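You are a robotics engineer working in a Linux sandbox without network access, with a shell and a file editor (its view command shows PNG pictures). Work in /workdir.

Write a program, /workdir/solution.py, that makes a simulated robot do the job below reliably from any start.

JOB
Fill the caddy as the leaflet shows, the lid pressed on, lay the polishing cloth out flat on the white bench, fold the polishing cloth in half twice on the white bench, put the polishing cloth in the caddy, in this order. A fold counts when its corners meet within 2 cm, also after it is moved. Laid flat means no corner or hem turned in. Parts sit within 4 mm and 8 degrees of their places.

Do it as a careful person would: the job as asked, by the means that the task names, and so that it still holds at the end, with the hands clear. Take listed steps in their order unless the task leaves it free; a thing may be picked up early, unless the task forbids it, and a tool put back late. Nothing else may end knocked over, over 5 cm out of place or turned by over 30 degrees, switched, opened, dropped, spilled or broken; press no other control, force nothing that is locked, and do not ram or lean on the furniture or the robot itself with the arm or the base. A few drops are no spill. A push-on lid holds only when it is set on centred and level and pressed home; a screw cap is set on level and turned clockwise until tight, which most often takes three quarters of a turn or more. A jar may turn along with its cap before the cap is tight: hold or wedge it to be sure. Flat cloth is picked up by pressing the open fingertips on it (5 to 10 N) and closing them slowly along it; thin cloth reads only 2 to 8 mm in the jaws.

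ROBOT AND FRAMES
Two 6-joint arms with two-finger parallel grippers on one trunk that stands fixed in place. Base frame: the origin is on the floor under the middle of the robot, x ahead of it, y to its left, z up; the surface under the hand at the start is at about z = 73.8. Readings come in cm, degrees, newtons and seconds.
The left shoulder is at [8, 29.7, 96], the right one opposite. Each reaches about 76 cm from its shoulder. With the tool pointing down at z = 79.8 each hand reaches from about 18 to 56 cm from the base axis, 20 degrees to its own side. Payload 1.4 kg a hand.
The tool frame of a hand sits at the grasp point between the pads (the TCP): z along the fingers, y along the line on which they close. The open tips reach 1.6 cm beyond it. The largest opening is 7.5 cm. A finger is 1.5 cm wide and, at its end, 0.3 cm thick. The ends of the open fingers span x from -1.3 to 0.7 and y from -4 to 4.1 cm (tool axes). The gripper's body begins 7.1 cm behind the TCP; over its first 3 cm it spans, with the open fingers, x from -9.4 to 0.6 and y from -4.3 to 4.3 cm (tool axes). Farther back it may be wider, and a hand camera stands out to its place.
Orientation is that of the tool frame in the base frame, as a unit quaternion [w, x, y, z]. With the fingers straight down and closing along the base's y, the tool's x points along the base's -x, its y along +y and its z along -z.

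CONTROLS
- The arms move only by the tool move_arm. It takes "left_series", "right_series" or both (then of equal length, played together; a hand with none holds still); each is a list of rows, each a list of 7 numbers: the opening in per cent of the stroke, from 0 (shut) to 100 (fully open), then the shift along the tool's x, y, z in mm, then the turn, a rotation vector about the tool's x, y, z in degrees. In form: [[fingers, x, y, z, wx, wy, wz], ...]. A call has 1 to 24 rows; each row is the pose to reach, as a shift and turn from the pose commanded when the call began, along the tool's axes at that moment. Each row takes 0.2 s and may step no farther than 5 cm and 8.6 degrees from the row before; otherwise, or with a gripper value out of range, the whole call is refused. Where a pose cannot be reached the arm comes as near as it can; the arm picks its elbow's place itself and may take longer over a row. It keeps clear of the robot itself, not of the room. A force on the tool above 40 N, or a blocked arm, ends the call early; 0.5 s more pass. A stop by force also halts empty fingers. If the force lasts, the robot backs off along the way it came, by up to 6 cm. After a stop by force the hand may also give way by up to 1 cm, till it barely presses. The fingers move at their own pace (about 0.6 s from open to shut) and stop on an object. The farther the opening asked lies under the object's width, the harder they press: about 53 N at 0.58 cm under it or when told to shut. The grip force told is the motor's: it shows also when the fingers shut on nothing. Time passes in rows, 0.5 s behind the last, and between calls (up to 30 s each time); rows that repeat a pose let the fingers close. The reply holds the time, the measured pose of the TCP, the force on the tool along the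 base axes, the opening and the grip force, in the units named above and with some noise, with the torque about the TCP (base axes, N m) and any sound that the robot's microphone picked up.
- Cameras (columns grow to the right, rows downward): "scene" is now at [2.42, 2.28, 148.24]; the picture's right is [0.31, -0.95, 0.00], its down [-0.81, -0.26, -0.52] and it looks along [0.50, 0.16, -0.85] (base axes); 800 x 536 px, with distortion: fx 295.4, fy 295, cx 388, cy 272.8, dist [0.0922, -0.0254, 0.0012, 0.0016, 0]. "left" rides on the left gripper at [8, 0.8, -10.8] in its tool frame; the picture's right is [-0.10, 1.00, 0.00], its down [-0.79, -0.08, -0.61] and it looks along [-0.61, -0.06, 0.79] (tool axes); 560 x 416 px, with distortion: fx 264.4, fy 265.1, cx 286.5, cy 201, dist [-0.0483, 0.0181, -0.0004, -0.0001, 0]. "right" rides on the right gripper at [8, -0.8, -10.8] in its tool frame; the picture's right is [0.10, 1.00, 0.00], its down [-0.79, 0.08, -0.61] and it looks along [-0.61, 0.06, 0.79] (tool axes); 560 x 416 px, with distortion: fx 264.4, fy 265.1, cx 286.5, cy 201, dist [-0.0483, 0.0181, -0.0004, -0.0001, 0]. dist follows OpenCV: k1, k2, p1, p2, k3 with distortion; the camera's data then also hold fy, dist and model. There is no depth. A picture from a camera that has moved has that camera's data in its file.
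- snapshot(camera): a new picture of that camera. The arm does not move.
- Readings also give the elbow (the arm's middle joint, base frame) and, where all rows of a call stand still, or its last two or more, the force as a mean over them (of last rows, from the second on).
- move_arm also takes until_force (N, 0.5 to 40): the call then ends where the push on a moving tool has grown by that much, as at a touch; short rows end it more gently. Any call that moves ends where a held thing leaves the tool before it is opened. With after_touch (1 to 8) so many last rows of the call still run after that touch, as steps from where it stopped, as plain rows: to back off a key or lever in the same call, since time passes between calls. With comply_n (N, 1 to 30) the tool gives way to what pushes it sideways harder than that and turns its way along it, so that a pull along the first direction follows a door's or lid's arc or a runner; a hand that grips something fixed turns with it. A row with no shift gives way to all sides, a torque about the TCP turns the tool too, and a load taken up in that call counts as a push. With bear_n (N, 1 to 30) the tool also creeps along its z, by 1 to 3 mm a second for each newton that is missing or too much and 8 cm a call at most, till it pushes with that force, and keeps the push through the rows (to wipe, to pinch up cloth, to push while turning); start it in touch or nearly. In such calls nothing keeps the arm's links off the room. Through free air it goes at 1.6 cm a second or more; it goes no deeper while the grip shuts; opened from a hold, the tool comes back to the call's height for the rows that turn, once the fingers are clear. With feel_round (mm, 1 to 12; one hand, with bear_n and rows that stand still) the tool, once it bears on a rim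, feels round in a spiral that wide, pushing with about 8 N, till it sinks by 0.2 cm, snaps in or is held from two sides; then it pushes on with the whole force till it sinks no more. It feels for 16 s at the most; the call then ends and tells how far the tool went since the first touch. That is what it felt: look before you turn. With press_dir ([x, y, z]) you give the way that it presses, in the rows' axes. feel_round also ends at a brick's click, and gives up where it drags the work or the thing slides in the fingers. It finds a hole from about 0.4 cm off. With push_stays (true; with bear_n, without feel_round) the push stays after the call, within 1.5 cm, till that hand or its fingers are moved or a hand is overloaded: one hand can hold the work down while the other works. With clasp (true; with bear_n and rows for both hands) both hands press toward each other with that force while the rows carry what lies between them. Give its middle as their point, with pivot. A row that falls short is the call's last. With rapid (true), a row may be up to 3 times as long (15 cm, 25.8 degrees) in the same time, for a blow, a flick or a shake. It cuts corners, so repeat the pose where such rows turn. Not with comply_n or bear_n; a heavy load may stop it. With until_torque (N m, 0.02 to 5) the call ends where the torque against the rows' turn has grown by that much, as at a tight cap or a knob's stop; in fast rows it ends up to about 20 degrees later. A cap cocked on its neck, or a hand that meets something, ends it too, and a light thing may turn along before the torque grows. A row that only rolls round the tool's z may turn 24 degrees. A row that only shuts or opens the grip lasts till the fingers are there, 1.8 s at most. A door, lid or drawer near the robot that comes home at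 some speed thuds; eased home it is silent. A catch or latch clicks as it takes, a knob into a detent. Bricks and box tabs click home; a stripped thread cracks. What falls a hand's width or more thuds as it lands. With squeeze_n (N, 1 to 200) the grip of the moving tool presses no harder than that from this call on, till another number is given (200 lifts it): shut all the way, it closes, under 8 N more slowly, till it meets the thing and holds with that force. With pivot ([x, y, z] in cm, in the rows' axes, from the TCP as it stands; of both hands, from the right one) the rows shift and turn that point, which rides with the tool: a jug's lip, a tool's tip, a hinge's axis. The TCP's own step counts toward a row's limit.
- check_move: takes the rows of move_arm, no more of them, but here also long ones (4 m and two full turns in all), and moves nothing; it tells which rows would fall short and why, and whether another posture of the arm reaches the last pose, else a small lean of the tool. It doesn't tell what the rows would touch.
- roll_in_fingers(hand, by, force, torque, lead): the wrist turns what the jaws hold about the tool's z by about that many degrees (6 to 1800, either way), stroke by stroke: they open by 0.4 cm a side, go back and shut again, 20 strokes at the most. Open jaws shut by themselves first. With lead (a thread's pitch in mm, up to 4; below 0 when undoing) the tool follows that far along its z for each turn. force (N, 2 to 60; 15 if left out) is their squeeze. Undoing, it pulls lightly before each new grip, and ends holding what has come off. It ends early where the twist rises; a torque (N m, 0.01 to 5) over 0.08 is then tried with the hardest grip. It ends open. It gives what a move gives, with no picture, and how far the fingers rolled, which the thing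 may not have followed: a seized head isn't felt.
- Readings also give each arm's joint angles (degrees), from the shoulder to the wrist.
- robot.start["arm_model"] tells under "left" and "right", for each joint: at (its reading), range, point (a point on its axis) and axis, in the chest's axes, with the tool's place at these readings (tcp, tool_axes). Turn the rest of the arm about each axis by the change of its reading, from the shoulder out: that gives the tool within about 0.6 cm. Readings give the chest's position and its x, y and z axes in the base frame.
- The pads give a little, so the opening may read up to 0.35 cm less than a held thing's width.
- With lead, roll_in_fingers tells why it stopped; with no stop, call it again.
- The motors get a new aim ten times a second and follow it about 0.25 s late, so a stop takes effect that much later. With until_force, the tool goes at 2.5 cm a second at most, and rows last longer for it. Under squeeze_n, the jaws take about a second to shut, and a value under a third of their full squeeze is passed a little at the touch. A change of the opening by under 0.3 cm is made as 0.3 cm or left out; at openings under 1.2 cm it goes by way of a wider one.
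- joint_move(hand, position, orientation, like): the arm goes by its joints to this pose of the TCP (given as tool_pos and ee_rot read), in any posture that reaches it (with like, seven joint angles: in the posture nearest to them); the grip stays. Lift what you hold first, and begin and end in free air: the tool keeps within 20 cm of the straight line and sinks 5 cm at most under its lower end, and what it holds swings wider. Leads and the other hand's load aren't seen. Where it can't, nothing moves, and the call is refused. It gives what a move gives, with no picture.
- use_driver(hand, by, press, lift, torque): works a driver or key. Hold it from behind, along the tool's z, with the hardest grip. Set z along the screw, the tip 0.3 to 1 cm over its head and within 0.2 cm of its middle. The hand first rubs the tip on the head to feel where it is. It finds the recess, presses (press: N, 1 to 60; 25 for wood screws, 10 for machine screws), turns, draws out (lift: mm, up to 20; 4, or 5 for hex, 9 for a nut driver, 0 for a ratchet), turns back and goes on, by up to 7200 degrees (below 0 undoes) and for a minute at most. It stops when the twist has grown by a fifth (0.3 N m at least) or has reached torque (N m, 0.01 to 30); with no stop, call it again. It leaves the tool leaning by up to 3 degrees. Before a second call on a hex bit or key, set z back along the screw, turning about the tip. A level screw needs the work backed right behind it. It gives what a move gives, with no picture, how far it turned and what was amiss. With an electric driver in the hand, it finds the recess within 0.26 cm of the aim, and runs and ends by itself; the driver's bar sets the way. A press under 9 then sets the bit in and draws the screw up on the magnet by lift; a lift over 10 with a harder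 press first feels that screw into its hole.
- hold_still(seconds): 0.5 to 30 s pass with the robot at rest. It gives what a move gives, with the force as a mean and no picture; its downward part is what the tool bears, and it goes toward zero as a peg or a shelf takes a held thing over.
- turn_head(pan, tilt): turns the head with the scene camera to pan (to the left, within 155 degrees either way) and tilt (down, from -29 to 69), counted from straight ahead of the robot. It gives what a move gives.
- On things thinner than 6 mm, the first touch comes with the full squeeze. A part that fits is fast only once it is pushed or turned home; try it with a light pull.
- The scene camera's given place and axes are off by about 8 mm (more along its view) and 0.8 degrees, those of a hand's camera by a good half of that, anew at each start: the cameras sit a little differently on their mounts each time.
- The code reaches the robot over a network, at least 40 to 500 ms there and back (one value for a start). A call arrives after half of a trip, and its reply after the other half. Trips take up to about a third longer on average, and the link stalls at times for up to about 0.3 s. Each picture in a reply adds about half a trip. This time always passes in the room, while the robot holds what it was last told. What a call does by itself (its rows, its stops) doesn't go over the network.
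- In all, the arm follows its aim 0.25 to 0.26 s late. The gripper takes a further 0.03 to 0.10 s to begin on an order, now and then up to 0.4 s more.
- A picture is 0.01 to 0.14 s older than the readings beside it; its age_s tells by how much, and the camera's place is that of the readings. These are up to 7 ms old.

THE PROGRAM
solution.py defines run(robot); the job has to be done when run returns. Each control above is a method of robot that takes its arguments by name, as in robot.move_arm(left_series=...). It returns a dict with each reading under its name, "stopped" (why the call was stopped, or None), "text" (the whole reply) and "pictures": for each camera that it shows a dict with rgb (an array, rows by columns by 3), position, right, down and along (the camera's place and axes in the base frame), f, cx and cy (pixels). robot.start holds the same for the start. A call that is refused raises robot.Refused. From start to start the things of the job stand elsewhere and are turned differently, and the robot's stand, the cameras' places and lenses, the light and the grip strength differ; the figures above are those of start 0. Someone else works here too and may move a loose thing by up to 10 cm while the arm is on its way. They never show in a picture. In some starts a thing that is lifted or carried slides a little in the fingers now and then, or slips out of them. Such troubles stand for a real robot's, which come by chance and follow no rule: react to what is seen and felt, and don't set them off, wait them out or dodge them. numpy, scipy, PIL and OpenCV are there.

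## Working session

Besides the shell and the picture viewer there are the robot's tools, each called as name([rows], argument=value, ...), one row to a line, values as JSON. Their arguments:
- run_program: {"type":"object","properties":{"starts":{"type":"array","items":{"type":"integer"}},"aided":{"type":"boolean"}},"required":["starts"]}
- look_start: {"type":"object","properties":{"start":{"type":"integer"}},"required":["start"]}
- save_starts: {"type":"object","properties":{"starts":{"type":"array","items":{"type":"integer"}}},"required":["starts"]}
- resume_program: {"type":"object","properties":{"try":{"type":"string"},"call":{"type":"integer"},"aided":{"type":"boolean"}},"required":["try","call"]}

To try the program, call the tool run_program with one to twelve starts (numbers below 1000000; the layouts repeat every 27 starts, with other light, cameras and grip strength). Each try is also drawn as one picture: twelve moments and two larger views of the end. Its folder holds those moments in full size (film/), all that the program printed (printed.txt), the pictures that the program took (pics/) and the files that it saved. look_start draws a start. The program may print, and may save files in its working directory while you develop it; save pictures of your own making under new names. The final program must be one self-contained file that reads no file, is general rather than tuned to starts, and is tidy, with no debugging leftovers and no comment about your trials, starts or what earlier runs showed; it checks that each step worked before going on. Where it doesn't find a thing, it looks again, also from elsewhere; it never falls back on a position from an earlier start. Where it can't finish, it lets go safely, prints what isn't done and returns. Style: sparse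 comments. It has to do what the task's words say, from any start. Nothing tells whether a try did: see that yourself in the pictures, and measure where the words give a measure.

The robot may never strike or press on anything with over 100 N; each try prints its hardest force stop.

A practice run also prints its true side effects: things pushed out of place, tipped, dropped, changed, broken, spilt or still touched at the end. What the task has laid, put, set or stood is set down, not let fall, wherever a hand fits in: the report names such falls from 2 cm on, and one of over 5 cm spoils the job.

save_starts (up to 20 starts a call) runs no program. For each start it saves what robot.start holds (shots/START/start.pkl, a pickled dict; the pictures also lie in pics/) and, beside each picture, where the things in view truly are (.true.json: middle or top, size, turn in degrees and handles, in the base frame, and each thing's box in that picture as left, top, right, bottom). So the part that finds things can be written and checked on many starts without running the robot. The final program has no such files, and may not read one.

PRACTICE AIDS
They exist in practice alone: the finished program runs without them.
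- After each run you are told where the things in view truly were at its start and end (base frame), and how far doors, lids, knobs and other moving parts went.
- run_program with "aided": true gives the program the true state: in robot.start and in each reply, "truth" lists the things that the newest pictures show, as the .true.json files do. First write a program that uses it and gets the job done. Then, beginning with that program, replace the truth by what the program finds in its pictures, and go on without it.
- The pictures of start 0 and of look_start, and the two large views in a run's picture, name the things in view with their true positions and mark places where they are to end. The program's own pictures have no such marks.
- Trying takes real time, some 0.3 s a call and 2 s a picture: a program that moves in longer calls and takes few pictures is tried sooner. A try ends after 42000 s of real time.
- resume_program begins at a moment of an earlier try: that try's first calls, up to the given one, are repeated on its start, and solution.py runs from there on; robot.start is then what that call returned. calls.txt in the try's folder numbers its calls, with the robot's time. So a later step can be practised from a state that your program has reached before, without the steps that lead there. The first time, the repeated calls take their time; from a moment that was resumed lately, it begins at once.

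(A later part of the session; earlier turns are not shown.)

```bash
cd /workdir/dev; cat cloth.py
```

```text
# ---------------------------------------------------------------- laying out and folding

TURNED_IN = 1.4
MEET = 1.8
PATIENCE = 4200
HANG = {1: 46.0, 2: 37.0}
Pinch = namedtuple("Pinch", "aside short low bank bite force half lift thick")
TIP = Pinch(aside=1.0, short=1.5, low=1.4, bank=0, bite=2.9, force=5, half=1.1, lift=0.6, thick=9)
HEM = Pinch(aside=3.3, short=1.0, low=1.9, bank=BANK, bite=3.0, force=6.5, half=1.4, lift=0.5, thick=0.55)
SINGLE = Sweep(start=11.8, end=2.8, aside=2.8, bite=1.8, bank=36, short=1.35, low=2.1, thickness=0.1, dislike=(0.8, 0, 2.5))
RAISED = SINGLE._replace(start=9.5, dislike=(0.3, 0, 0.7))
DOUBLE = Sweep(start=11.5, end=3.2, aside=3.2, bite=2.1, bank=42, short=2.0, low=2.3, thickness=0.245, dislike=(0.3, 0, 1.8), width=FOLDED)
STACK = DOUBLE._replace(end=2.5, aside=0.0, bite=2.5, bank=45, short=4.7, low=3.0, thickness=0.395, dislike=(3, 0, 1.8), pointed=True)
SKEW = 1.5
ARC = ((16, 8), (10.5, 7.7), (5.5, 5), (1.8, 1.7), (0, 0))
SWING = ((90, 1.6), (75, 1.8), (60, 1.8), (45, 1.8), (30, 1.7), (15, 1.2), (0, 0))
RAISE = ((-0.5, 0, 45), (1, 6, 25), (5, 15, 0), (5, 26, 0))
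TRAIL = ((18, 26, 0), (18.7, 16, 0), (11.5, 12, 10), (4, 5.5, 30), (0, 0, 45))


class Misfold(Trouble):
    """The cloth has to be laid out and folded anew."""


def first_fold(grip, corner, mate, tow, skew=0.0):
    """Up and back, which tows the far hem into reach, and then over onto that hem.

    A slight skew leaves the lower layer the length that it needs to go round the second crease."""
    lift = [grip.holding(corner, *step) for step in ((1.2, 5, 22), (10.4 - tow, 14, 15))]
    mate = mate.swung(skew, mate.at(CLOTH_SIDE / 2, CLOTH_SIDE / 2))
    return lift + [grip.holding(mate, back, rise, 3) for back, rise in ARC]


def second_fold(grip, corner, mate):
    """The loose corners go low round the middle of the loose hems, so that the first crease is never bent on edge."""
    far = grip.aside > FOLDED / 2
    mate = mate.shifted(mate.along * (-0.4 if far else 0.3) + mate.inward * 0.4)
    pivot, way_round = mate.at(FOLDED * far, FOLDED), mate.spin * (-1 if far else 1)
    lifted = grip.holding(corner, 0.3, 0.6, grip.bank)
    swing = [grip.holding(mate.swung(way_round * angle, pivot), 0.3 * rise, rise, 40) for angle, rise in SWING]
    return [lifted, moved((lifted + swing[0]) / 2, UP * 2.5)] + swing


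def stowing(grip, corner, place):
    """The folded cloth is hung up by its four corners and trailed into the tray."""
    return [grip.holding(corner, *step) for step in RAISE] + [grip.holding(place, *step) for step in TRAIL]


class Folder(Pincher):
    def __init__(self, robot):
        super().__init__(robot)
        self.released, self.sides, self.fumbled, self.stale, self.onward = [], [], [], 0, UP
        self.site, self.things, self.untidy, self.dice = None, np.zeros(0), np.inf, np.random.default_rng(0)

    # Seeing

    def overview(self):
        view = self.look()
        for name in ("caddy", "stand"):
            if name not in self.world.on or self.observe(view, name, 0.6) < 0.35:
                self.track(view, name)
        return view

    def see_cloth(self, height=0.1):
        """The cloth's outline at this height over the bench, from the head."""
        if self.state["clock"] > 1.3 * PATIENCE:
            raise Trouble("the cloth wasn't folded in a fair time")
        zone = self.bench @ pose(p=[-12, 0, height])
        self.park(watch=plane_grid(zone @ pose(p=[0, 16, 0]), (22, 30), 4).reshape(-1, 3))
        pan, tilt = self.state["head pan, tilt"]
        for turn in (0, 15, -15):
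            if turn:
                self.read(self.robot.turn_head(pan=pan + turn, tilt=tilt))
            view = self.overview()
            outline = Outline(view, zone, (27, 49), view.clear)
            if outline.area > 30:
                self.heap = heap_points(view, self.bench, True)
                dbg("cloth", self, outline, self.sides)
                return outline
        raise Trouble("the cloth wasn't found")

    def close_look(self, hand, point):
        view = self.look(hand)
        for name in ("caddy", "stand"):
            if name in self.world.on and self.in_sight(view, name) > 0.7:
                self.observe(view, name, 0.65)
        outline = Outline(view, pose(self.bench[:3, :3], self.grounded(point) + UP * 0.15), (20, 20), ~self.cover(view, "bench"))
        dbg("close", self, view, outline)
        return outline

    def grounded(self, point):
        return np.r_[point[:2], self.world.level]

    def past_tray(self, points):
        """How far points lie outside the caddy's tray."""
        return np.abs(apply(inv(self.world.place("caddy")), points) - TRAY_MIDDLE)[..., :2].max(-1) - TRAY_HALF

    def crowding(self, points):
        """How badly cloth at these points would lie."""
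        inside = apply(inv(self.bench), points)[:, 0].min() + BENCH_HALF[0]
        return (max(0, 4.5 - self.distance(points + UP, ["cloth"]).min()) / 1.5) ** 2 + max(0, 2.5 - inside) ** 2

    def find_site(self):
        """Where to lay the cloth so that it can be folded, even if it comes to lie a little off; x is the way from the robot."""
        def rough(T):
            total = self.crowding(apply(T, square)) + (heading(T[:3, 0]) / 70) ** 2
            for hand in HANDS:
                corners = apply(T, np.array([[-1, SIDE[hand], 0], [1, SIDE[hand], 0]]) * 13.5)
                far = norm((corners - arm_root(hand)) * LEVEL)
                wall = BENCH_HALF[1] - apply(inv(self.bench), corners)[:, 1]
                total += (np.maximum([(far - 50) / 9, (far - 66) / 1.5, (28 - far) / 4, (16 - wall) / 5], 0) ** 2).sum()
            return total

        def misses(T):
            near = zip(HANDS, square_hems(T, CLOTH_SIDE)[3])
            return sum(min([12] + [cost for cost, *_ in self.grips_on(SINGLE._replace(hand=hand), corner, lambda grip: [grip.holding(corner, 1, 9, 20)])])
                       for hand, corner in near)

        square = plane_grid(pose(), [CLOTH_SIDE / 2] * 2, CLOTH_SIDE / 10).reshape(-1, 3)
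        spots = plane_grid(pose(p=[-11, 19, 0]), (8, 12), 2).reshape(-1, 3)
        sites = [self.bench @ pose(rot_z(turn), spot) for spot in spots for turn in range(-30, 111, 10)]
        best = (np.inf,)
        for cost, site in sorted(zip(map(rough, sites), sites), key=by_score)[:200]:
            for share, shift, turn in ((0.5, 0, 0), (0.3, -2.5, -6), (0.3, -2.5, 6), (0.2, 3, 0)):
                cost += share * misses(site @ pose(rot_z(turn), [shift, -turn / 3, 0])) if cost < best[0] else 0
            cost += min(self.plan_first(square_hems(site, CLOTH_SIDE))[0] / 2, 25) if cost + 1 < best[0] else 1
            best = min(best, (cost, site), key=by_score)
        dbg("site", self, *best)
        return best[1]

    # Laying out

    def take(self, stances, find, inward, grip):
        """Pinches the cloth where a close look shows it to be. Gives the stances used."""
        hands, used, deeper = list(stances), {}, 0.0
        for hand in hands:
            self.hover(hand, stances[hand], grip.bite + MARGIN)
        for _ in range(3):
            for hand in hands:
                used[hand] = find(hand, self.close_look(hand, stances[hand][:3]))
                if used[hand] is None:
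                    raise Slip("the cloth wasn't where it had been seen")
            self.pinch({hand: moved(used[hand], inward * deeper) for hand in hands}, inward, grip)
            if not all(map(self.has_cloth, hands)):
                grip = grip._replace(force=grip.force + 2, half=0.7 * grip.half, lift=0.5 * grip.lift)
                deeper += 0.6
            hands = [hand for hand in hands if not self.has_cloth(hand) or self.gap(hand) > grip.thick]
            for hand in hands:
                self.carry({hand: [moved(used[hand], UP * 0.8)]}, 1.0)
                self.jaws(hand, grip.bite + MARGIN)
                self.carry({hand: [drawn_back(used[hand])]})
            for hand in HANDS:
                self.sync(hand)
            if not hands:
                return used
        raise Slip("the cloth wasn't gripped")

    def take_tip(self, hand, stance, tip):
        def find(_, outline):
            point = outline.tip(tip.point, tip.inward)
            if point is not None:
                return moved(stance, (point - tip.point) * LEVEL)
            return stance if outline.share(stance[:3] + BALL) > 0.3 or self.past_tray(tip.point) < 2 else None

        stance = banked(stance, 4 * left_of(toward(stance[3])) @ tip.inward)
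        self.take({hand: stance}, find, tip.inward, TIP)

    def take_hem(self, ways, corners):
        def find(hand, outline):
            found = outline.corner(corners[hand])
            dbg("corner", self, outline, corners[hand], found)
            return found and gone_along(ways[hand][0], corners[hand], found)

        self.take({hand: way[0] for hand, way in ways.items()}, find, corners["left"].inward, HEM)

    def tip_stances(self, tips):
        """For pinching tips of the cloth. Two hands close across the line between them."""
        between, stances = np.mean([tip.point for tip in tips.values()], 0), {}
        for hand, tip in tips.items():
            along = unit(between - tip.point) if len(tips) == 2 else tip.inward
            bite = tip.inward * 0.8 + along * 0.9 if tip.square > 0.3 and len(tips) == 2 else tip.inward * 1.7
            point = self.grounded(tip.point + bite)
            stances[hand] = stance_at(point + UP * CADDY_FLOOR * (self.past_tray(point) < 0), heading(along))
        return stances

    def lift_ways(self, starts, middle):
        """Ways from these stances up to over the site, and down again there."""
        between = np.mean([start[:3] for start in starts.values()], 0)
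        turn = wrap(heading(self.site[:3, 1]) - heading(starts["left"][:3] - between)) if len(starts) == 2 else 0.0
        stages = ((between, 0, 0), (0.5 * (between + middle), 20, 0.3),
                  (self.site[:3, 3], HANG[len(starts)], 1), (self.site[:3, 3], 1, 1))
        return {hand: [stance_at(self.grounded(at) + UP * height + rot_z(share * turn) @ (start[:3] - between), start[3] + share * turn)
                       for at, height, share in stages] for hand, start in starts.items()}

    def hem_ways(self, outline, corners):
        """For lifting the cloth by a hem, clear of any corner that is turned in."""
        starts = {}
        for hand, corner in corners.items():
            point = corner.at(max(HEM.aside, 1.4 * outline.lack(corner) + 2.2), (HEM.bite - MARGIN) / 2)
            starts[hand] = stance_at(self.grounded(point), heading(corner.along), bank=4 * corner.spin)
        return self.choose(self.lift_ways(starts, outline.points.mean(0)), 24, flip=0.5)

    def best_hold(self, outline, luck):
        """What to lift the cloth by: best of all a straight, smooth hem, else tips."""
        tips = [tip for tip in outline.vertices() if apply(inv(self.bench), tip.point + tip.inward * 1.9)[0] > 0.5 - BENCH_HALF[0]]
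        worth, middle = {}, outline.points.mean(0)
        for tip in tips:
            before = [square for point, square in self.released if norm((point - tip.point) * LEVEL) < 7]
            tip.square = max([tip.square] + [0.6 * square for square in before])
            worth[tip] = min(tip.square, 0.6) - (0.3 + 0.4 * self.stale) * bool(before) + luck()
        holds = [(worth[tip] - 0.6, {hand: tip}) for tip in tips for hand in HANDS]
        for a, b in itertools.permutations(tips, 2):
            span, bulge = norm(a.point - b.point) / CLOTH_SIDE, outline.bulge(a, b)
            hem = min(span, 1) * (0.5 + min(max(a.square, b.square), 0.6)) / (1 + (bulge / 1.5) ** 2)
            if span > 0.4:
                holds.append((worth[a] + worth[b] + (hem if span < 1.07 else -1.0), {"left": a, "right": b}))
        hems = outline.hems() if outline.area > 0.7 * CLOTH_SIDE ** 2 and self.stale % 3 < 2 else []
        for a, b in hems:
            lacks = outline.lack(a), outline.lack(b)
            if 0.92 < norm(a.point - b.point) / CLOTH_SIDE < 1.07 and outline.stray(a, b) < 1.0 and max(lacks) < 3.6:
                value = 4.2 - outline.ruffle(a, b) / min(outline.ruffle(*ends) for ends in hems) - 0.12 * sum(lacks) + luck()
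                holds += [(value, dict(zip(HANDS, ends))) for ends in ((a, b), (b, a))]
        best = (-np.inf, None, None)
        for value, hold in sorted(holds, key=lambda entry: -entry[0]):
            if value > best[0]:
                if isinstance(hold.get("left"), Corner):
                    cost, ways = self.hem_ways(outline, hold)
                else:
                    cost, ways = self.choose(self.lift_ways(self.tip_stances(hold), middle), 80, flip=0.5)
                dbg("hold", self, value, cost, hold)
                if value - 0.25 * cost > best[0]:
                    best = (value - 0.25 * cost, hold, ways)
        if best[1] is None:
            raise Trouble("no hand reaches the cloth")
        return best[1:]

    def span(self):
        return norm(self.stance["left"][:3] - self.stance["right"][:3])

    def stretch(self):
        """Moves the hands apart till the cloth holds them back."""
        def spans():
            return self.span(), norm(self.tips("left") - self.tips("right"))

        def widen(by):
            self.carry({hand: [moved(self.stance[hand], self.site[:3, 1] * SIDE[hand] * by / 2)] for hand in HANDS})

        asked, got = spans()
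        while asked - got < 1.7 and got < 41 and all(map(self.has_cloth, HANDS)):
            widen(1.6)
            asked, got = spans()
        dbg("stretch", self, asked, got)
        widen(got + 0.7 - asked)

    def plan_trail(self, turns, runs, half, grip, ending):
        """The best way to lower the hanging cloth while drawing it along, so that it trails out flat.

        Gives the ways, which go on as the ending says, and the corner that will lie behind each hand."""
        hands = [hand for hand in HANDS if self.has_cloth(hand)]
        across, trials = self.site[:3, 1], []
        drop = HANG[len(hands)] - 10
        for turn, aside, run, drag in itertools.product(turns, (0, 3, -3, 6, -6), runs, (12, 8, 4)):
            way = rot_z(turn) @ self.site[:3, 0]
            middle = self.site[:3, 3] + way * run + across * aside
            strip = plane_grid(pose(rot_z(heading(way)), middle), half, 1)
            cost = self.crowding(strip.reshape(-1, 3)) + max(0, 2 - self.distance(strip[0] - way * drag + UP, ["cloth"]).min())
            cost += (aside / 4) ** 2 + (3 * run / np.ptp(runs)) ** 2 - 2 * abs(way @ across) - drag / 2
            trials.append((cost, way, middle - way * half[0], drag))
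        best = (np.inf,)
        for cost, way, hem, drag in sorted(trials, key=by_score):
            if cost + 3 < best[0]:
                ways, corners = {}, {}
                for hand in hands:
                    out = across * SIDE[hand] * (len(hands) - 1)
                    corners[hand] = Corner(hem + out * half[1], -out, way)
< truncated lines 278-479 >
...np.inf,)
        for (corner, mate), hand in itertools.product(sum(facing(hems), []), HANDS):
            if abs(corner.along @ side) < 0.7:
                continue
            grip = DOUBLE._replace(hand=hand, aside=FOLDED - 3.6 if corner.along @ side > 0 else DOUBLE.aside)
            for cost, grip, balls in self.grips_on(grip, corner, lambda grip: second_fold(grip, corner, mate)):
                cost += 12 * (corner.inward @ onward < -0.5)
                if cost + 0.3 < best[0]:
                    extra, pin = self.plan_pin(OTHER[hand], corner.at(FOLDED / 2, 17), corner, balls)
                    best = min(best, (cost + extra, grip, corner, mate, pin), key=by_score)
        return best

    def tray_corners(self, spin):
        caddy = self.world.place("caddy")
        middle = pose(caddy[:3, :3], self.grounded(apply(caddy, TRAY_MIDDLE)))
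        return [corner for corner in sum(square_hems(middle, FOLDED), ()) if corner.spin == spin]

    def plan_stow(self, loose):
        """Gives (cost, grip, corner, which of the tray's corners it goes to, the other hand's stance)."""
        best = (np.inf,)
        for corner, hand in itertools.product((loose, loose.turned()), HANDS):
            for cost, grip, balls in self.grips_on(STACK._replace(hand=hand), corner):
                if cost + 0.3 < best[0]:
                    extra, pin = self.plan_pin(OTHER[hand], corner.at(FOLDED / 2, 12), corner, balls)
                    for index, place in enumerate(self.tray_corners(corner.spin) if cost + extra < best[0] else []):
                        strain = self.strain(hand, stowing(grip, corner, place), 0)[0]
                        best = min(best, (cost + extra + strain, grip, corner, index, pin), key=by_score)
        return best

    def plan_shove(self, loose):
        """How to push and turn the folded cloth so that it can be stowed. Gives (cost, ways, turn)."""
        start, trials = self.grounded(loose.at(FOLDED / 2, FOLDED / 2)), []
        root = min(map(arm_root, HANDS), key=lambda root: norm(root - self.world.place("caddy")[:3, 3]))
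        rim = np.array([toward(angle) for angle in range(0, 360, 20)]) * 0.65 * FOLDED
        for spot, hand, extra in itertools.product(plane_grid(pose(p=start), (12, 12), 4).reshape(-1, 3), HANDS, (0, 25, -25, 50, -50)):
            turn = wrap(heading(spot - root) + extra - heading(loose.diagonal))
            ahead = heading((start + spot) / 2 - arm_root(hand))
            for tilt in (0, 15, 30):
                way = np.linspace(stance_at(start, ahead - turn / 2, tilt), stance_at(spot, ahead + turn / 2, tilt), 5)
                if not any(self.reach(hand, stance)[1] for stance in way[[0, -1]]):
                    cost = self.crowding(spot + rim) + norm(spot - start) / 15 + abs(turn) / 90 + (abs(extra) + tilt) / 50
                    trials.append((cost + max(0, norm((spot - root) * LEVEL) - 54) / 3, hand, way, turn))
                    break
        best = (np.inf,)
        for count, (cost, hand, way, turn) in enumerate(sorted(trials, key=by_score)[:80]):
            if cost + count / 5 < best[0] and self.strain(hand, way, 1)[0] < 3:
                stows = [self.plan_stow(loose.swung(turn + error, start).shifted(way[-1, :3] - start))[0] for error in (-8, 8)]
                best = min(best, (cost + min(stows) + min(np.ptp(np.minimum(stows, 99)), 6) / 2, {hand: way}, turn), key=by_score)
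        return best

    # Folding and stowing

    def find_corner(self, grip, corner):
        outline = self.close_look(grip.hand, corner.point)
        found = outline.corner(corner, grip.width)
        dbg("corner", self, outline, corner, found)
        return found

    def take_layers(self, grip, corner):
        """Sweeps a hem till all its layers are in the jaws. Gives the corner as it was seen."""
        hand = grip.hand
        for bank, press, least in ((15, 3.5, 0.8), (10, 4.5, 0.5), (22, 3, 0), (18, 2, 0)):
            found = self.find_corner(grip, corner)
            if not found or norm(found.point - corner.point) > 6.5:
                raise Slip("the cloth wasn't where it had been seen")
            corner = found
            self.sweep(grip, corner, bank, press / (2 if grip.pointed else 1), least)
            if self.has_cloth(hand) and grip.thickness < self.gap(hand) < grip.thickness + 0.4:
                return corner
            self.carry({hand: [moved(self.stance[hand], UP)]})
            self.let_go([hand], -corner.inward)
            self.sync(hand)
            self.carry({hand: [drawn_back(grip.watching(corner))]})
        self.fumbled = [hand]
        raise Blocked("the cloth's hem wasn't gripped")

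    def take_pinned(self, grip, corner, pin):
        other = OTHER[grip.hand]
        self.make_way({grip.hand: [grip.watching(corner)]})
        self.hover(grip.hand, grip.watching(corner), WIDE)
        self.hover(other, pin, WIDE)
        self.touch(other, pin, 4)
        try:
            return self.take_layers(grip, corner)
        finally:
            self.carry({other: [moved(pin, UP * 6 + corner.inward * 3)]})

    def take_both(self, holds, pin):
        """The first hand takes its corner and lifts it, which raises the hem for the second."""
        first, second = map(list, holds)
        first[1] = self.take_pinned(*first[:2], pin)
        self.lead({first[0].hand: [first[0].holding(first[1], 0, 1, first[0].bank), first[0].holding(first[1], 1.2, 5, 22)]})
        for hand in HANDS:
            self.sync(hand)
        self.carry({second[0].hand: [drawn_back(second[0].watching(second[1]))]}, free=True)
        second[1] = self.take_layers(*second[:2])
        return first, second

    def lead(self, ways, step=1.2):
        self.carry({hand: [self.eased(hand, stance) for stance in way] for hand, way in ways.items()}, step, free=True)
        if not all(map(self.has_cloth, ways)):
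            raise Slip("the cloth has slipped")

    def close_fold(self, hands, mate):
        self.lead({hand: [self.stance[hand]] for hand in hands})
        dbg("tell", self, "down", hands[0], mate)
        self.let_go(hands, -mate.inward, 6.5 - max(0, self.stance[hands[0]][5] * mate.spin) / 20)
        dbg("tell", self, "off", hands[0], mate)
        self.sides.append(-mate.inward)

    def fold_once(self, outline):
        cost, *plan = self.plan_first(outline.hems())
        dbg("fold", self, cost, plan)
        if np.isinf(cost):
            raise Blocked("the cloth lies badly for folding")
        holds, pin, tow, self.onward = plan
        skew = SKEW * np.sign(left_of(holds[0][1].inward) @ self.onward)
        holds = self.take_both(holds, pin)
        span = self.span()
        for stage in (slice(1), slice(1, 4), slice(4, 5), slice(5, 6), slice(6, 7)):
            if stage.stop > 4:
                holds = [(grip, corner, self.find_corner(grip, mate) or mate) for grip, corner, mate in holds]
            ways = {hold[0].hand: np.array(first_fold(*hold, tow, skew)[stage]) for hold in holds}
            between = ways["left"][:, :3] - ways["right"][:, :3]
            for hand, way in ways.items():
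                way[:, :3] += SIDE[hand] * (unit(between) * span - between) / 2
            self.lead(ways)
            for hand in HANDS:
                self.sync(hand)
        self.close_fold(list(ways), holds[0][2])

    def corners_apart(self, loose):
        """How far the folded cloth's four corners lie apart, by a look along each of their hems."""
        widths = []
        for corner, order in ((loose, 1), (loose.turned(), -1)):
            eyes = [(cost + height / 6, corner.at(run, -0.5, height))
                    for (run, cost), height in itertools.product(((-11, 0), (-6, 0.7), (8, 3), (16, 3.5)), (17, 21))]
            hand = self.vantage(HANDS, eyes, corner.at(1, 1))
            if hand:
                view = self.look(hand)
                view.clear &= ~self.cover(view, "caddy")
                seen = stagger(view, corner)
                dbg("apart", self, corner, seen)
                widths += [seen[::order]] if seen else []
        return norm(np.max(widths + [(0.5, 0.5)], 0)) + 0.2 * (len(widths) < 2)

    def lay_over(self, grip, corner, mate):
        """Swings the held hem onto its mate, while the other hand watches how their loose corners meet."""
        hand, other, way = grip.hand, OTHER[grip.hand], second_fold(grip, corner, mate)
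        loose = Corner(mate.at(FOLDED, 0), -mate.along, mate.inward) if grip.aside > FOLDED / 2 else mate
        self.lead({hand: way[:1]})
        self.sync(hand)
        dbg("tell", self, "lift", hand, corner)
        eyes = [(far / 12 + aside / 6 + height / 8 - 4, loose.at(aside, -far, height))
                for far, height, aside in itertools.product((22, 28, 34, 40), (12, 15, 18, 22), (0, 4))]
        watched = self.vantage([other], eyes, loose.at(0, 1, 1), [self.reach(hand, stance)[0] for stance in way + [withdrawn(way[-1], -mate.inward)]])
        if not watched:
            self.make_way({hand: way})
        self.lead({hand: way[1:]}, 1.0)
        shift = np.zeros(2)
        for _ in range(2):
            miss = shortfall(self.look(other), loose, self.tips(hand)) if watched else None
            dbg("side", self, watched, hand, loose, miss)
            if miss is None:
                miss = np.array([0.5 * (not shift.any()), -shift[1]])
            shift = shift * [1, 0] - miss
            self.lead({hand: [moved(way[-1], shift @ [loose.along, loose.inward])]}, 0.5)
            if abs(miss[0]) < 0.7:
                break

    def fold_again(self, outline):
        cost, *plan = self.plan_second(outline.hems(), self.sides[0], self.onward)
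        dbg("fold", self, cost, plan)
        if cost > 9 and self.slide_strip(outline, cost):
            return
        if cost > 30:
            raise Blocked("the cloth lies badly for folding")
        grip, corner, mate, pin = plan
        self.make_way({grip.hand: [grip.watching(mate)]})
        self.hover(grip.hand, grip.watching(mate), WIDE)
        mate = self.find_corner(grip, mate)
        if not mate:
            raise Slip("the cloth wasn't where it had been seen")
        self.lay_over(grip, self.take_pinned(grip, corner, pin), mate)
        self.close_fold([grip.hand], mate)

    def stow(self, outline, leeway):
        """Takes the folded cloth a step toward the tray while its corners meet. Gives whether it lies well there."""
        loose = max(outline.hem(self.sides[0]), key=lambda corner: corner.point @ self.sides[1])
        self.sides[:] = -loose.inward, -loose.along
        if self.past_tray(outline.points).min() < 0:
            raise Misfold("the cloth has fallen onto the caddy")
        cost, *plan = self.plan_stow(loose)
        dbg("fold", self, cost, plan)
        if cost > 5:
            better, *shove = self.plan_shove(loose)
            dbg("lay", self, better, shove and shove[0])
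            if better + 1 < cost:
                ways, turn = shove
                self.shove(ways)
                self.sides[:] = [rot_z(turn) @ side for side in self.sides]
                return False
        if np.isinf(cost):
            raise Blocked("the folded cloth can't be brought to the caddy")
        if self.corners_apart(loose) > MEET + leeway + 0.2:
            raise Misfold("the cloth's corners don't meet")
        grip, corner, index, pin = plan
        corner = self.take_pinned(grip, corner, pin)
        for stage in (slice(1), slice(1, len(RAISE))):
            way = stowing(grip, corner, self.tray_corners(corner.spin)[index])
            self.lead({grip.hand: way[stage]})
            self.sync(grip.hand)
            dbg("tell", self, "lift", grip.hand, corner)
            self.make_way({grip.hand: way})
        self.overview()
        place = self.tray_corners(corner.spin)[index]
        ways = {grip.hand: stowing(grip, corner, place)[len(RAISE):]}
        self.settle(ways)
        self.lead(ways, 1.0)
        dbg("tell", self, "down", grip.hand, place)
        self.let_go([grip.hand], -place.diagonal)
        dbg("tell", self, "off", grip.hand, place)
        outline = self.see_cloth(CADDY_FLOOR + 0.7)
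        loose = min((corner for corner, _ in outline.hems()), key=lambda corner: norm(corner.point - place.point))
        self.untidy = self.corners_apart(loose.shifted(-0.7 * UP)) if self.past_tray(outline.points).max() < 1.3 else np.inf
        if self.untidy > MEET + leeway:
            raise Misfold("the cloth doesn't lie neatly in the caddy")
        return True

    def put_down(self):
        """After a mishap: lowers what the hands hold of the cloth onto the bench."""
        hands = [hand for hand in HANDS if self.has_cloth(hand)]
        if hands:
            self.carry({hand: [np.r_[self.grounded(self.stance[hand]) + UP * 1.5, self.stance[hand][3:]]] for hand in hands})
            self.let_go(hands, np.zeros(3))

    def lay_flat(self, outline, anew):
        """Lifts and lays the cloth till it lies flat with no corner or hem turned in. Gives its outline."""
        things = np.array([self.world.place(name)[:2, 3] for name in self.world.riders(None)])
        if things.shape != self.things.shape or np.abs(things - self.things).max() > 1:
            self.site, self.things = self.find_site(), things
        area = 0.0
        for lays in range(30):
            try:
                if outline.flaw([]) < 1 + 0.03 * lays and (lays or not anew):
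                    outline = self.tidy(outline)
                    if outline.flaw([]) < 1.2 + 0.03 * lays and all(outline.lack(corner) < TURNED_IN for corner, _ in outline.hems()):
                        return outline
                self.stale, area = (self.stale + 1) * (abs(outline.area - area) < 40), outline.area
                self.spread(outline, lambda: self.dice.normal(0, 0.03 + 0.06 * self.stale))
            except Slip as slip:
                dbg("slip", self, slip)
                self.put_down()
            outline = self.see_cloth()
        raise Trouble("the cloth doesn't lie flat")

    def pack_cloth(self):
        """Takes the cloth on, step by step, from whatever state it is seen in."""
        sides, stuck = self.sides, 0
        while True:
            outline, astray, spent = self.see_cloth(), stuck > 3, self.state["clock"] / PATIENCE
            while sides and (astray or outline.flaw(sides) > 2.4):
                sides.pop()
            try:
                if not sides:
                    self.fold_once(self.lay_flat(outline, astray))
                elif len(sides) == 1:
                    self.fold_again(outline)
                elif self.stow(outline, 0.4 * spent ** 2 if spent < 1 else np.inf):
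                    return
                stuck = 0
            except Misfold as misfold:
                dbg("slip", self, misfold)
                sides.clear()
            except Slip as slip:
                dbg("slip", self, slip)
                stuck = stuck % 4 + 1 + isinstance(slip, Blocked)
                self.put_down()
```

```bash
cd /workdir/dev; sed -n 276,482p cloth.py
```

```text
                    out = across * SIDE[hand] * (len(hands) - 1)
                    corners[hand] = Corner(hem + out * half[1], -out, way)
                    azimuth, tilt = self.stance[hand][3:5]
                    azimuth += wrap(heading(way) + 90 - azimuth, 180)
                    ways[hand] = [stance_at(corners[hand].at(grip.aside, x, drop + z), azimuth, tilt) for x, z in ((-drag, 2), (4, -2.7))]
                    ways[hand] += ending(corners[hand], azimuth)
                strain, ways = self.choose(ways, 24 if grip.bank else 80, pinching=False)
                best = min(best, (cost + strain, ways, corners), key=by_score)
        if np.isinf(best[0]):
            raise Slip("there is no way to lay the cloth")
        dbg("lay", self, *best[:2])
        return best[1:]

    def settle(self, ways):
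        """Goes to the start of the ways and lets the hanging cloth swing out."""
        self.carry({hand: way[:1] for hand, way in ways.items()}, 1.2, free=True)
        self.read(self.robot.hold_still(seconds=2.5))

    def onto(self, corner, grip, azimuth, course):
        """The way on which a held hem comes down onto a corner, with the fingers pointing ever more toward the cloth."""
        azimuth += wrap(heading(corner.inward) + 90 - azimuth, 180)
        bank = grip.bank * np.sign(left_of(toward(azimuth)) @ corner.inward)
        return [stance_at(corner.at(grip.aside, grip.short + back, grip.low + z), azimuth, bank=bank * share) for back, z, share in course]

    def lay(self, hands, turns, grip):
        def ending(corner, azimuth):
            return self.onto(Corner(corner.at(0, length), corner.along, -corner.inward), grip, azimuth, ((6, 3.5, 0.7), (0, 0, 1)))

        length = HANG[len(hands)] - 7
        width = self.span() + 2 * grip.aside if len(hands) == 2 else 12.0
        ways, corners = self.plan_trail(turns, range(-6, 9, 3), (length / 2, width / 2), grip, ending)
        self.settle(ways)
        self.carry({hand: way[1:] for hand, way in ways.items()})
        self.let_go(hands, corners[hands[0]].inward)
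        return {hand: way[-1, :3] for hand, way in ways.items()}

    def spread(self, outline, luck):
        """Lifts the cloth by one or two tips and lays it down again, more open and with its other side up."""
        hold, ways = self.best_hold(outline, luck)
        by_hem = isinstance(hold.get("left"), Corner)
        squares = {hand: 0.6 if by_hem else tip.square for hand, tip in hold.items()}
        self.released = [(tip.point, 0.0) for tip in hold.values()]
        if by_hem:
            self.take_hem(ways, hold)
        for hand in [] if by_hem else sorted(hold, key=lambda hand: -squares[hand]):
            self.take_tip(hand, ways[hand][0], hold[hand])
        self.carry({hand: way[1:3] for hand, way in ways.items()})
        if len(hold) == 2:
            self.stretch()
        hands = [hand for hand in hold if self.has_cloth(hand)]
        if not hands:
            raise Slip("the cloth has slipped")
        self.park([hand for hand in hold if hand not in hands])
        if len(hands) == 2 and outline.area > 0.45 * CLOTH_SIDE ** 2:
            a, b = hold["left"].point, hold["right"].point
            behind = (outline.points.mean(0) - a) @ left_of(a - b) > 0
            ends = self.lay(hands, [180 * behind], HEM if by_hem else TIP)
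        else:
            ends = self.lay(hands, range(0, 360, 180 if len(hands) == 2 else 30), TIP)
        self.released = [(ends[hand], squares[hand]) for hand in hands]

    def skim(self, hand, stance, outward):
        """Opens the jaws on the cloth: one finger pins it, while the other skims outward over it."""
        self.touch(hand, stance, 6)
        self.play({hand: [(self.pushing(hand, self.reach(hand, moved(self.stance[hand], outward * 0.6 * gap))[0], -UP * 6), gap)
                          for gap in np.linspace(self.grip[hand], STROKE, 12)[1:]]})
        self.stance[hand] = moved(stance, outward * 0.6 * STROKE)
        self.carry({hand: [moved(self.stance[hand], UP * 4), drawn_back(stance)]})

    def smooth(self, corner, lack):
        """Looks closely at a corner and strokes it open if need be."""
        start = stance_at(self.grounded(corner.point + corner.diagonal * 5), heading(corner.diagonal) + 90)
        cost, ways = min((self.choose({hand: [start]}, 28, flip=0.5) for hand in HANDS), key=by_score)
        dbg("lay", self, cost, ways)
        if not ways:
            return
        (hand, (start,)), = ways.items()
        start[5] = -3 * np.sign(left_of(toward(start[3])) @ corner.diagonal)
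        outward = np.sign(start[5]) * left_of(toward(start[3]))
        self.make_way(ways)
        self.hover(hand, start, 0.5)
        for run, aside in ((min(2.4 * lack + 2, 8.5), 0), (5, 0.5), (4.5, -0.5)) if lack > TURNED_IN else ((4.5, 0),):
            outline = self.close_look(hand, corner.point)
            found = outline.corner(corner) or corner
            dbg("corner", self, outline, corner, found); dbg("lack", self, float(outline.lack(found)))
            if not 0.7 < outline.lack(found) < lack + 2:
                break
            start[:3] = self.grounded(found.at(0.7 + aside, 0.7 - aside) - outward * (run - 1))
            self.skim(hand, start, outward)
            self.jaws(hand, 0.5)

    def shove(self, ways):
        """Presses the open fingers on the cloth and slides it along."""
        self.make_way(ways)
        rows, pushes = {}, {}
        for hand, way in ways.items():
            self.hover(hand, way[0], STROKE)
        for hand, way in ways.items():
            self.touch(hand, way[0], 4)
            rise, run = UP * (self.tips(hand)[2] - way[0, 2]), way[-1, :3] - way[0, :3]
            rows[hand] = [(self.reach(hand, moved(stance, rise))[0], STROKE) for stance in np.linspace(way[0], way[-1], 36)]
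            pushes[hand], self.stance[hand] = 3 * run / max(norm(run), 3) - 4 * UP, way[-1]
        self.follow(rows, False, pushes)
        dbg("shoved", self, [self.tips(hand) - way[-1, :3] for hand, way in ways.items()])
        self.carry({hand: [drawn_back(way[-1])] for hand, way in ways.items()})

    def slide(self, start, goal, spots):
        """Slides the cloth to another pose, with the hands on a spot and its mirror image. Gives whether they could."""
        trials = [{hand: np.linspace(*[stance_at(self.grounded(apply(T, [x, y * SIDE[hand], 0])), heading(T[:3, 0])) for T in (start, goal)], 3)
                   for hand in HANDS} for x, y in spots]
        cost, ways = min((self.choose(trial, 80, flip=2) for trial in trials), key=by_score)
        dbg("lay", self, cost, ways); dbg("align", self, float(heading(start[:3, 0]) - heading(goal[:3, 0])), start[:2, 3] - goal[:2, 3])
        if ways:
            self.shove(ways)
        return bool(ways)

    def slide_to_site(self, outline):
        """Draws the spread cloth onto the site by its leading side, if it is easier to fold there. Gives its outline."""
        hems, site = outline.hems(), self.site
        if self.plan_first(hems)[0] < self.plan_first(square_hems(site, CLOTH_SIDE))[0] + 2.5:
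            return outline
        turn = wrap(heading(hems[0][0].along) - heading(site[:3, 0]), 90)
        start = pose(rot_z(turn) @ site[:3, :3], outline.quad().mean(0))
        lead = np.clip(4 * (inv(start) @ site)[0, 3], -9, 9)
        return self.see_cloth() if self.slide(start, site, [(lead, 9.5), (0.85 * lead, 8)]) else outline

    def slide_strip(self, outline, cost):
        """Slides the once folded cloth to where the second fold has most leeway. Gives whether it did."""
        def rate(T):
            return self.crowding(apply(T, rim)) + self.plan_second(hems_of(apply(T, quad)), T[:3, 0], self.onward)[0]

        start = pose(rot_z(heading(-outline.hem(self.sides[0])[0].inward)), outline.quad().mean(0))
        quad, rim = apply(inv(start), outline.quad()), apply(inv(start), outline.points[::8])
        moves = list(itertools.product((-3, 0, 3, 6), range(-9, 10, 3), (-12, 0, 12)))
        goals = [start @ pose(rot_z(turn), [x, y, 0]) for x, y, turn in moves]
        costs = np.minimum([rate(goal) for goal in goals], 30)
        best = np.argmin(costs + ndimage.uniform_filter(costs.reshape(4, 7, 3)).ravel() + norm(np.divide(moves, (5, 5, 12))))
        return costs[best] < min(cost, 30) - 4 and self.slide(start, goals[best], [(0, 9)])

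    def tidy(self, outline):
        outline = self.slide_to_site(outline)
        blunt = [corner for corner, _ in outline.hems() if outline.lack(corner) > 0.45]
        for corner in blunt:
            self.smooth(corner, outline.lack(corner))
        return self.see_cloth() if blunt else outline

    # Planning the folds

    def grips_on(self, grip, corner, onward=lambda grip: []):
        """The tilts at which a hand can sweep a hem and go on, as (cost, grip, the arm's balls on the way)."""
        for cost, tilt in zip(grip.dislike, (0, 12, 24)):
            grip = grip._replace(tilt=tilt)
            course = grip.course(corner)
            strain, balls = self.strain(grip.hand, course + onward(grip), len(course))
            if balls:
                yield cost + strain + max(0, 40 * self.wedging(grip, corner) - tilt) / 5, grip, balls

    def plan_pin(self, hand, point, corner, balls):
        """How a hand holds the cloth down while the other sweeps a hem. Gives (cost, stance)."""
        cost, ways = self.choose({hand: [stance_at(point + UP * 0.2, heading(-corner.inward), 24)]}, 80, flip=2, passing=balls[:6])
        return cost, ways and ways[hand][0]

    def plan_hem(self, holds, onward):
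        """How the hands take a hem by its corners, one after the other. Gives (cost, the holds with their grips, the pin)."""
        def options(grip, hand, corner, *more):
            return [(cost, (grip, corner, *more), balls)
                    for cost, grip, balls in self.grips_on(grip._replace(hand=hand), corner, lambda grip: onward(grip, corner, *more))]

        def pins(hand, corner, *_):
            for tilt in (12, 24, 36):
                stance = SINGLE._replace(hand=hand, tilt=tilt).stance(corner, 2, 6, 0, 0)
                cost, balls = self.strain(hand, [stance], 1)
                if balls:
                    yield cost + tilt / 100, stance, balls[0]

        best = (np.inf,)
        for first, second in (holds, holds[::-1]):
            firsts = options(SINGLE, *first)
            seconds = firsts and options(RAISED, *second)
            pinned = seconds and list(pins(*second))
            for a, b, pin in itertools.product(firsts, seconds, pinned):
                cost = a[0] + b[0] + pin[0] + 3 * (first[0] in self.fumbled)
                if cost < best[0]:
                    cost += self.clash(min(map(apart, a[2][:6] + a[2][6:7] * 6 + a[2][6:], [pin[2]] * 6 + b[2])))
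                    best = min(best, (cost, [a[1], b[1]], pin[1]), key=by_score)
        return best

    def plan_first(self, hems):
        """Gives (cost, each hand's grip with its corner and that one's mate, the pin, how far to tow, the second fold's way)."""
        best = (np.inf,)
        for pairs, tow in itertools.product(facing(hems), (16, 12, 8, 3)):
            holds = [(hand, corner, mate.shifted(mate.inward * (tow - 1))) for hand, (corner, mate) in zip(HANDS, pairs)]
            strip = np.array([holds[0][2].at(0, FOLDED), holds[1][2].at(0, FOLDED), holds[1][2].point, holds[0][2].point])
            cost = self.crowding(np.linspace(strip, np.roll(strip, 1, 0), 8).reshape(-1, 3))
            strain, *plan = self.plan_hem(holds, lambda *hold: first_fold(*hold, tow)) if cost + 1 < best[0] else [np.inf]
            if cost + strain + 0.5 < best[0]:
                later, *second = self.plan_second(hems_of(strip), pairs[0][0].inward)
                onward = second[1].inward if second else pairs[0][0].along
                best = min(best, (cost + strain + min(later, 30), *plan, tow, onward), key=by_score)
        return best

    def plan_second(self, hems, side, onward=UP):
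        """Gives (cost, grip, corner, its mate, the other hand's stance)."""
        best = (np.inf,)
        for (corner, mate), hand in itertools.product(sum(facing(hems), []), HANDS):
            if abs(corner.along @ side) < 0.7:
                continue
```

```bash
cd /workdir/dev; cat cdbg.py; echo -----; cat debug.py
```

```text
def _DL(rig, p):
    a = apply(inv(rig.bench), p); return np.round(np.stack([a[..., 0] + BENCH_HALF[0], BENCH_HALF[1] - a[..., 1], a[..., 2]], -1), 1)
def _corners(rig):
    c = _D.truth.get('polishing cloth')
    if not c or 'own_corners' not in c: return None
    return np.array(c['own_corners']) + apply(rig.world.place('caddy'), UP * 1.5) - _D.truth['caddy']['centre']
def _meet(P):
    if P is None: return ''
    D = spatial.distance.cdist(P, P)
    return 'MEET %s all %.1f xy %.1f' % (np.round(min([D[0, 1], D[2, 3]], [D[0, 3], D[1, 2]], key=max), 1), D.max(), spatial.distance.pdist(P[:, :2]).max())
def dbg_flaw(o, *m): o.measures = m
def dbg_cloth(rig, o, sides):
    v = _D.view; S = 6
    d, l = np.meshgrid(np.arange(47, -3, -1 / S), np.arange(-1, 64, 1 / S), indexing='ij')
    im = sample(v.rgb, v.project(apply(rig.bench, np.stack([d - BENCH_HALF[0], BENCH_HALF[1] - l, 0 * d], -1))))
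    def px(p): a = _DL(rig, v.at_height(v.project(p), rig.world.level)); return np.array([int((a[1] + 1) * S), int((47 - a[0]) * S)])
    for t in o.vertices(): cv2.putText(im, '%.0f' % (100 * t.square), tuple(px(t.point - t.inward * 2) + [-8, 4]), 0, 0.45, (255, 0, 0), 1)
    P = _corners(rig); f = o.flaw(sides)
    for k, p in enumerate(P if P is not None else []):
        cv2.circle(im, tuple(px(p)), 2, (0, 0, 255), -1); cv2.putText(im, str(k), tuple(px(p) + [3, -3]), 0, 0.4, (0, 0, 255), 1)
    dbg('image', rig, 'top', im)
    say('CLOTH', len(sides), 'area %.2f' % (o.area / CLOTH_SIDE ** 2), 'flaw', float(f), *[np.round(m, 1) for m in o.measures if f < 3], *(('open', _D.truth['polishing cloth']['lies_open'], np.round(P[:, 2] - rig.world.level, 1) if f < 3 else '', _meet(P) if sides else '') if P is not None else ()))
    if f < 1.5 or not getattr(_D, 'once', 0): _D.once = 1; dbg('stage', rig, 's%d' % _D.calls); _D.notes.pop()
    _D.notes.append('%s%.0f' % ('aFG'[len(sides)], 100 * o.area / CLOTH_SIDE ** 2))
    _D.n = getattr(_D, 'n', 0) + 1
    if _D.n > globals().get('MAXN', 99) or (globals().get('STRICT') and sides and f > 1): raise KeyError('enough')
def dbg_close(rig, v, o): o.view = v
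def dbg_corner(rig, o, c, f):
    im = sample(o.view.rgb, o.view.project(plane_grid(o.plane, o.half, o.CELL)))
    def px(p): return tuple(np.round((apply(inv(o.plane), p)[:2] + o.half) / o.CELL).astype(int)[::-1].tolist())
    cv2.circle(im, px(c.point), 2, (255, 0, 0), -1)
    for leg in (f.along, f.inward) if f else []: cv2.line(im, px(f.point), px(f.point + 6 * leg), (0, 0, 255), 1)
    P = _corners(rig); b = ''; A = np.array([c.along, c.inward, UP])
    if P is not None and f:
        low = P[P[:, 2] < rig.world.level + 2.5]; b = (f.point - low[np.argmin(norm((low - f.point) * LEVEL))]) if len(low) else np.zeros(3)
        _D.bias = {**getattr(_D, 'bias', {}), o.view.hand: b * LEVEL * (norm(b * LEVEL) < 2)}; b = np.round(A @ b, 1)
    say('  corner', f and np.round(A @ (f.point - c.point), 1)[:2], 'seen-true', b)
    cv2.imwrite('k%03d.jpg' % _D.calls, im[::-1, ::-1, ::-1])
def dbg_hold(rig, value, cost, hold): say('  hold', float(value), float(cost), *['%s %s %.2f' % (h[0], _DL(rig, t.point)[:2], getattr(t, 'square', 9)) for h, t in hold.items()])
def _ways(rig, ways): return ['%s %s>%s roll %.0f>%.0f tilt %d bank %d lean %s' % (h[0], *[_DL(rig, s[:3])[:2].round().astype(int) for s in w[[0, -1]]], *[s[3] - heading(s[:3] - arm_root(h)) for s in w[[0, -1]]], w[0, 4], w[-1, 5], rig.reach(h, w[-1])[1]) for h, w in (ways or {}).items()]
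def dbg_lay(rig, cost, ways): say('  lay', float(cost), *_ways(rig, ways))
def dbg_half(rig, S): _D.half = {h: '%.1f/%.0f' % (rig.gap(h), rig.state[h + '_finger_force']) for h in S}
def dbg_pinch(rig, S): say('  pinch', *['%s %s %.2f %s' % (h[0], _D.half[h], rig.gap(h), s[3:].round()) for h, s in S.items()], getattr(_D, 'level', ''))
def _fmt(v): return '[' + ' '.join('%.1f' % x for x in v) + ']'
def dbg_end(rig):
    rig.look(); say('END', _meet(_corners(rig))); _D.notes.append(_meet(_corners(rig)))
def dbg_tell(rig, tag, hand, c):
    if not globals().get('DOWN'): return
    v = _D.view if tag == 'under' else rig.look(hand); cv2.imwrite('m%03d.jpg' % _D.calls, v.rgb[40:380, 95:475, ::-1]); P = _corners(rig); A = np.array([c.along, c.inward, UP]); o = rig.grounded(c.point)
    if P is not None: say('T', hand[0], tag, '%.2f' % rig.gap(hand), 'tip', _fmt(A @ (rig.tips(hand) - o)), 'b %d l' % rig.stance[hand][5], rig.reach(hand, rig.stance[hand])[1], *['%d' % k + _fmt(A @ (p - o)) for k, p in enumerate(P) if norm((p - c.point) * LEVEL) < (17 if rig.sides else 9)], _meet(P) if tag == 'off' else '')
def dbg_site(rig, cost, T): say('SITE', float(cost), T[:2, 3].round(), round(heading(T[:3, 0])))
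def _plan(p):
    if not p: return ''
    if isinstance(p[0], list): return ' '.join('%s t%d' % (g.hand[0], g.tilt) for g, c, m in p[0]) + ' pin t%d tow %d' % (p[1][4], p[2])
    return '%s t%d a%.0f at %s in %d pin t%d' % (p[0].hand[0], p[0].tilt, p[0].aside, p[1].point[:2].astype(int), heading(p[1].inward), p[3][4])
def dbg_fold(rig, cost, p): say('FOLD', float(cost), _plan(p) if cost < 1e9 else '')
def dbg_lack(rig, lack):
    P = _corners(rig); say('  lack', lack, *(['D %.1f/%.1f z' % (norm((P[0] - P[2])[:2]), norm((P[1] - P[3])[:2])), _fmt(P[:, 2] - rig.world.level), np.argmin(norm(P - rig.tips(_D.view.hand)))] if P is not None else []))
def dbg_align(rig, turn, shift): say('  align', turn, np.round(shift, 1))
def dbg_shoved(rig, m): say('  shoved', *map(_fmt, m))

def dbg_watch(rig, c): say('  watch', float(c))
def dbg_side(rig, ok, hand, c, extra):
    if not ok: return
    v, fingers = _D.view, 3
    x, y = v.project(c.at(1, 1, 2 * bool(fingers))).astype(int); cv2.imwrite('w%03d.jpg' % _D.calls, cv2.resize(cv2.getRectSubPix(v.rgb, (190, 130), (float(x), float(y)))[..., ::-1], None, fx=2, fy=2, interpolation=cv2.INTER_CUBIC))
    P = _corners(rig); A = np.array([c.along, c.inward, UP]); o = rig.grounded(c.point)
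    _D.replies[-1][2]['side'] = dict(c=(c.point, c.along, c.inward), hand=hand, fingers=fingers, P=P, tips=rig.tips(hand), level=rig.world.level)
    say('  miss', 'None' if extra is None else _fmt(extra))
    if P is not None: say('W', int(fingers), 'eye', _fmt(A @ (v.T[:3, 3] - o)), 'tip', _fmt(A @ (rig.tips(hand) - o)), *['%d' % k + _fmt(A @ (p - o)) for k, p in enumerate(P) if norm(p - o) < 10])
def dbg_apart(rig, c, seen):
    near, w = seen or (np.nan, np.nan)
    P = _corners(rig); A = np.array([c.along, c.inward, UP])
    _D.replies[-1][2]['apart'] = dict(c=(c.point, c.along, c.inward), P=P, w=w, level=rig.world.level); _D.notes.append('v%.1f' % w)
    say('V', _D.view.hand, 'eye', _fmt(A @ (_D.view.T[:3, 3] - c.point)), 'near %.1f w %.1f' % (near, w), *(['true %.1f' % np.ptp(P @ c.inward), _meet(P)] if P is not None else []), 'C', _fmt([*c.point, heading(c.along), c.spin]))
def dbg_lag(rig, lag, f): say('  lag', lag, f)
-----


import time as _time, pickle as _pickle, os as _os, traceback as _tb
np.set_printoptions(precision=2, suppress=True, linewidth=200)
_N = {'tin':'beeswax tin','lid':'tin lid','brush':'round wax brush','flask':'small oil flask','cork':'cork block','stand':'brush stand','caddy':'caddy','cloth':'polishing cloth'}
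class _D:
    log = None; calls = 0; truth = {}; clock = 0; replies = []; last = {}; notes = []; mates = {}
class Spy:
    def __init__(self, robot):
        self.r = robot; self.start = robot.start; self.Refused = robot.Refused; self.note(robot.start, 'start', {})
    def note(self, r, name, k):
        t = r.get('truth')
        for x in ((t['things'] if isinstance(t, dict) else t) if t else []):
            _D.truth[x['name'] + ('_top' if 'top' in x else '')] = x
        _D.clock = r.get('clock', _D.clock); _D.last = r
        slim = {a: b for a, b in r.items() if a not in ('pictures', 'text')}
        slim['pictures'] = {c: {a: b for a, b in p.items() if a != 'rgb'} for c, p in r.get('pictures', {}).items()}
        _D.replies.append((name, k, slim))
        odd = {a: b for a, b in slim.items() if b and not a.startswith(('left_', 'right_', 'chest', 'head', 'clock', 'truth', 'pictures', 'arm_model')) and 'joints allow' not in a and 'stops so far' not in a}
        if odd and _D.calls > getattr(_D, 'quiet', 0): _D.quiet = _D.calls + 6 * ('stopped' not in odd); say('  !', str(odd).replace(' hand out of reach, approached as far as the arm can', '')[:110])
    def __getattr__(self, name):
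        def f(**k):
            if _time.time() - _D.t0 > globals().get('LIMIT', 3000): raise KeyError('time')
            r = getattr(self.r, name)(**k); _D.calls += 1; self.note(r, name, k); return r
        return f
def say(*a):
    if _D.log is None: _D.log = open('log.txt', 'w')
    print('%d %.0fs' % (_D.calls, _D.clock), *[('%.2f' % x if isinstance(x, float) else x) for x in a], file=_D.log, flush=True)
def _err(rig, name):
    t = _D.truth.get(_N.get(name))
    if t is None or name not in rig.world.on: return ''
    return 'err %s' % (apply(rig.world.place(name), UP * SHAPES[name].height / 2) - t['centre'])
def dbg(kind, rig, *a):
    if kind == 'follow':
        paths, why = a
        say('    follow', *['%s n%d %s' % (h[0], len(p), rig.q[h] - p[-1][0]) for h, p in paths.items()], why or '')
    elif kind == 'look':
        a[0].n = _D.calls; _D.view = a[0]
        _D.replies[-1][2]['view'] = dict(T=a[0].T, white=getattr(a[0], 'white', None), q=dict(rig.q), bench=rig.bench if 'bench' in rig.world.slot else None, tools={h: rig.tool(h) for h in HANDS}, gaps={h: rig.gap(h) for h in HANDS}, clear=np.packbits(a[0].clear), things={n: rig.world.place(n) for n in rig.world.on})
    elif kind == 'observe':
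        view, name, support = a
        say('   obs', view.hand, name, float(support), _err(rig, name))
        if support < 0.62:
            im = view.rgb.copy(); im[~view.clear] //= 2
            for p in np.round(edge_pixels(view, SHAPES[name], inv(view.T) @ rig.world.place(name))[1]).astype(int): im[p[1]:p[1] + 2, p[0]:p[0] + 2] = (255, 0, 255)
            cv2.imwrite('o%03d_%s.jpg' % (view.n, name), im[:, :, ::-1])
    elif kind == 'track': say('  track', a[0].hand, a[1], float(a[2]), a[3] is not None and a[3][:3, 3], a[3] is not None and a[3][2, 2] < .9 and 'LYING')
    elif kind == 'route': say('   route', a[0], a[1], float(a[2]), a[3])
    elif kind == 'plan':
        b = a[1]; say('PLAN', a[0], float(b[0]), *((b[1], b[2].tilt, b[2].azimuth, b[3], b[4] is not None and b[4][:3, 3]) if len(b) > 2 else a[2:]))
    elif kind == 'at': say('  at', a[1], (rig.tool(a[0]) - a[2])[:3, 3], rig.state[a[0] + '_wrist_force'])
    elif kind == 'align': say('  align', *a)
    elif kind == 'say': say('  ', a[1], rig.tool(a[0])[:3, 3], rig.gap(a[0]), rig.state[a[0] + '_wrist_force'])
    elif kind == 'slip': say('SLIP', a[0]); _D.notes.append('%d:%s' % (_D.calls, a[0]))
    elif kind == 'stage':
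        say('STAGE', *a); _D.notes.append('%s@%d' % (a[0], _D.calls))
        _pickle.dump({k: v.__dict__ if k == 'world' else v for k, v in rig.__dict__.items() if k not in ('robot', 'state')}, open('state_%s.pkl' % a[0], 'wb'))
    elif kind == 'image': cv2.imwrite('c%03d_%s.jpg' % (_D.calls, a[0]), a[1][:, :, ::-1])
    elif 'dbg_' + kind in globals(): globals()['dbg_' + kind](rig, *a)
    else: say(kind, *a)
_run = run
def run(robot):
    t = _D.t0 = _time.time()
    try:
        _run(Spy(robot))
    except Exception:
        say(_tb.format_exc()); print(_tb.format_exc().splitlines()[-1])
    print(' '.join(_D.notes)[-400:], 'real %.0fs' % (_time.time() - t))
    _pickle.dump(_D.replies, open('replies.pkl', 'wb'))
```

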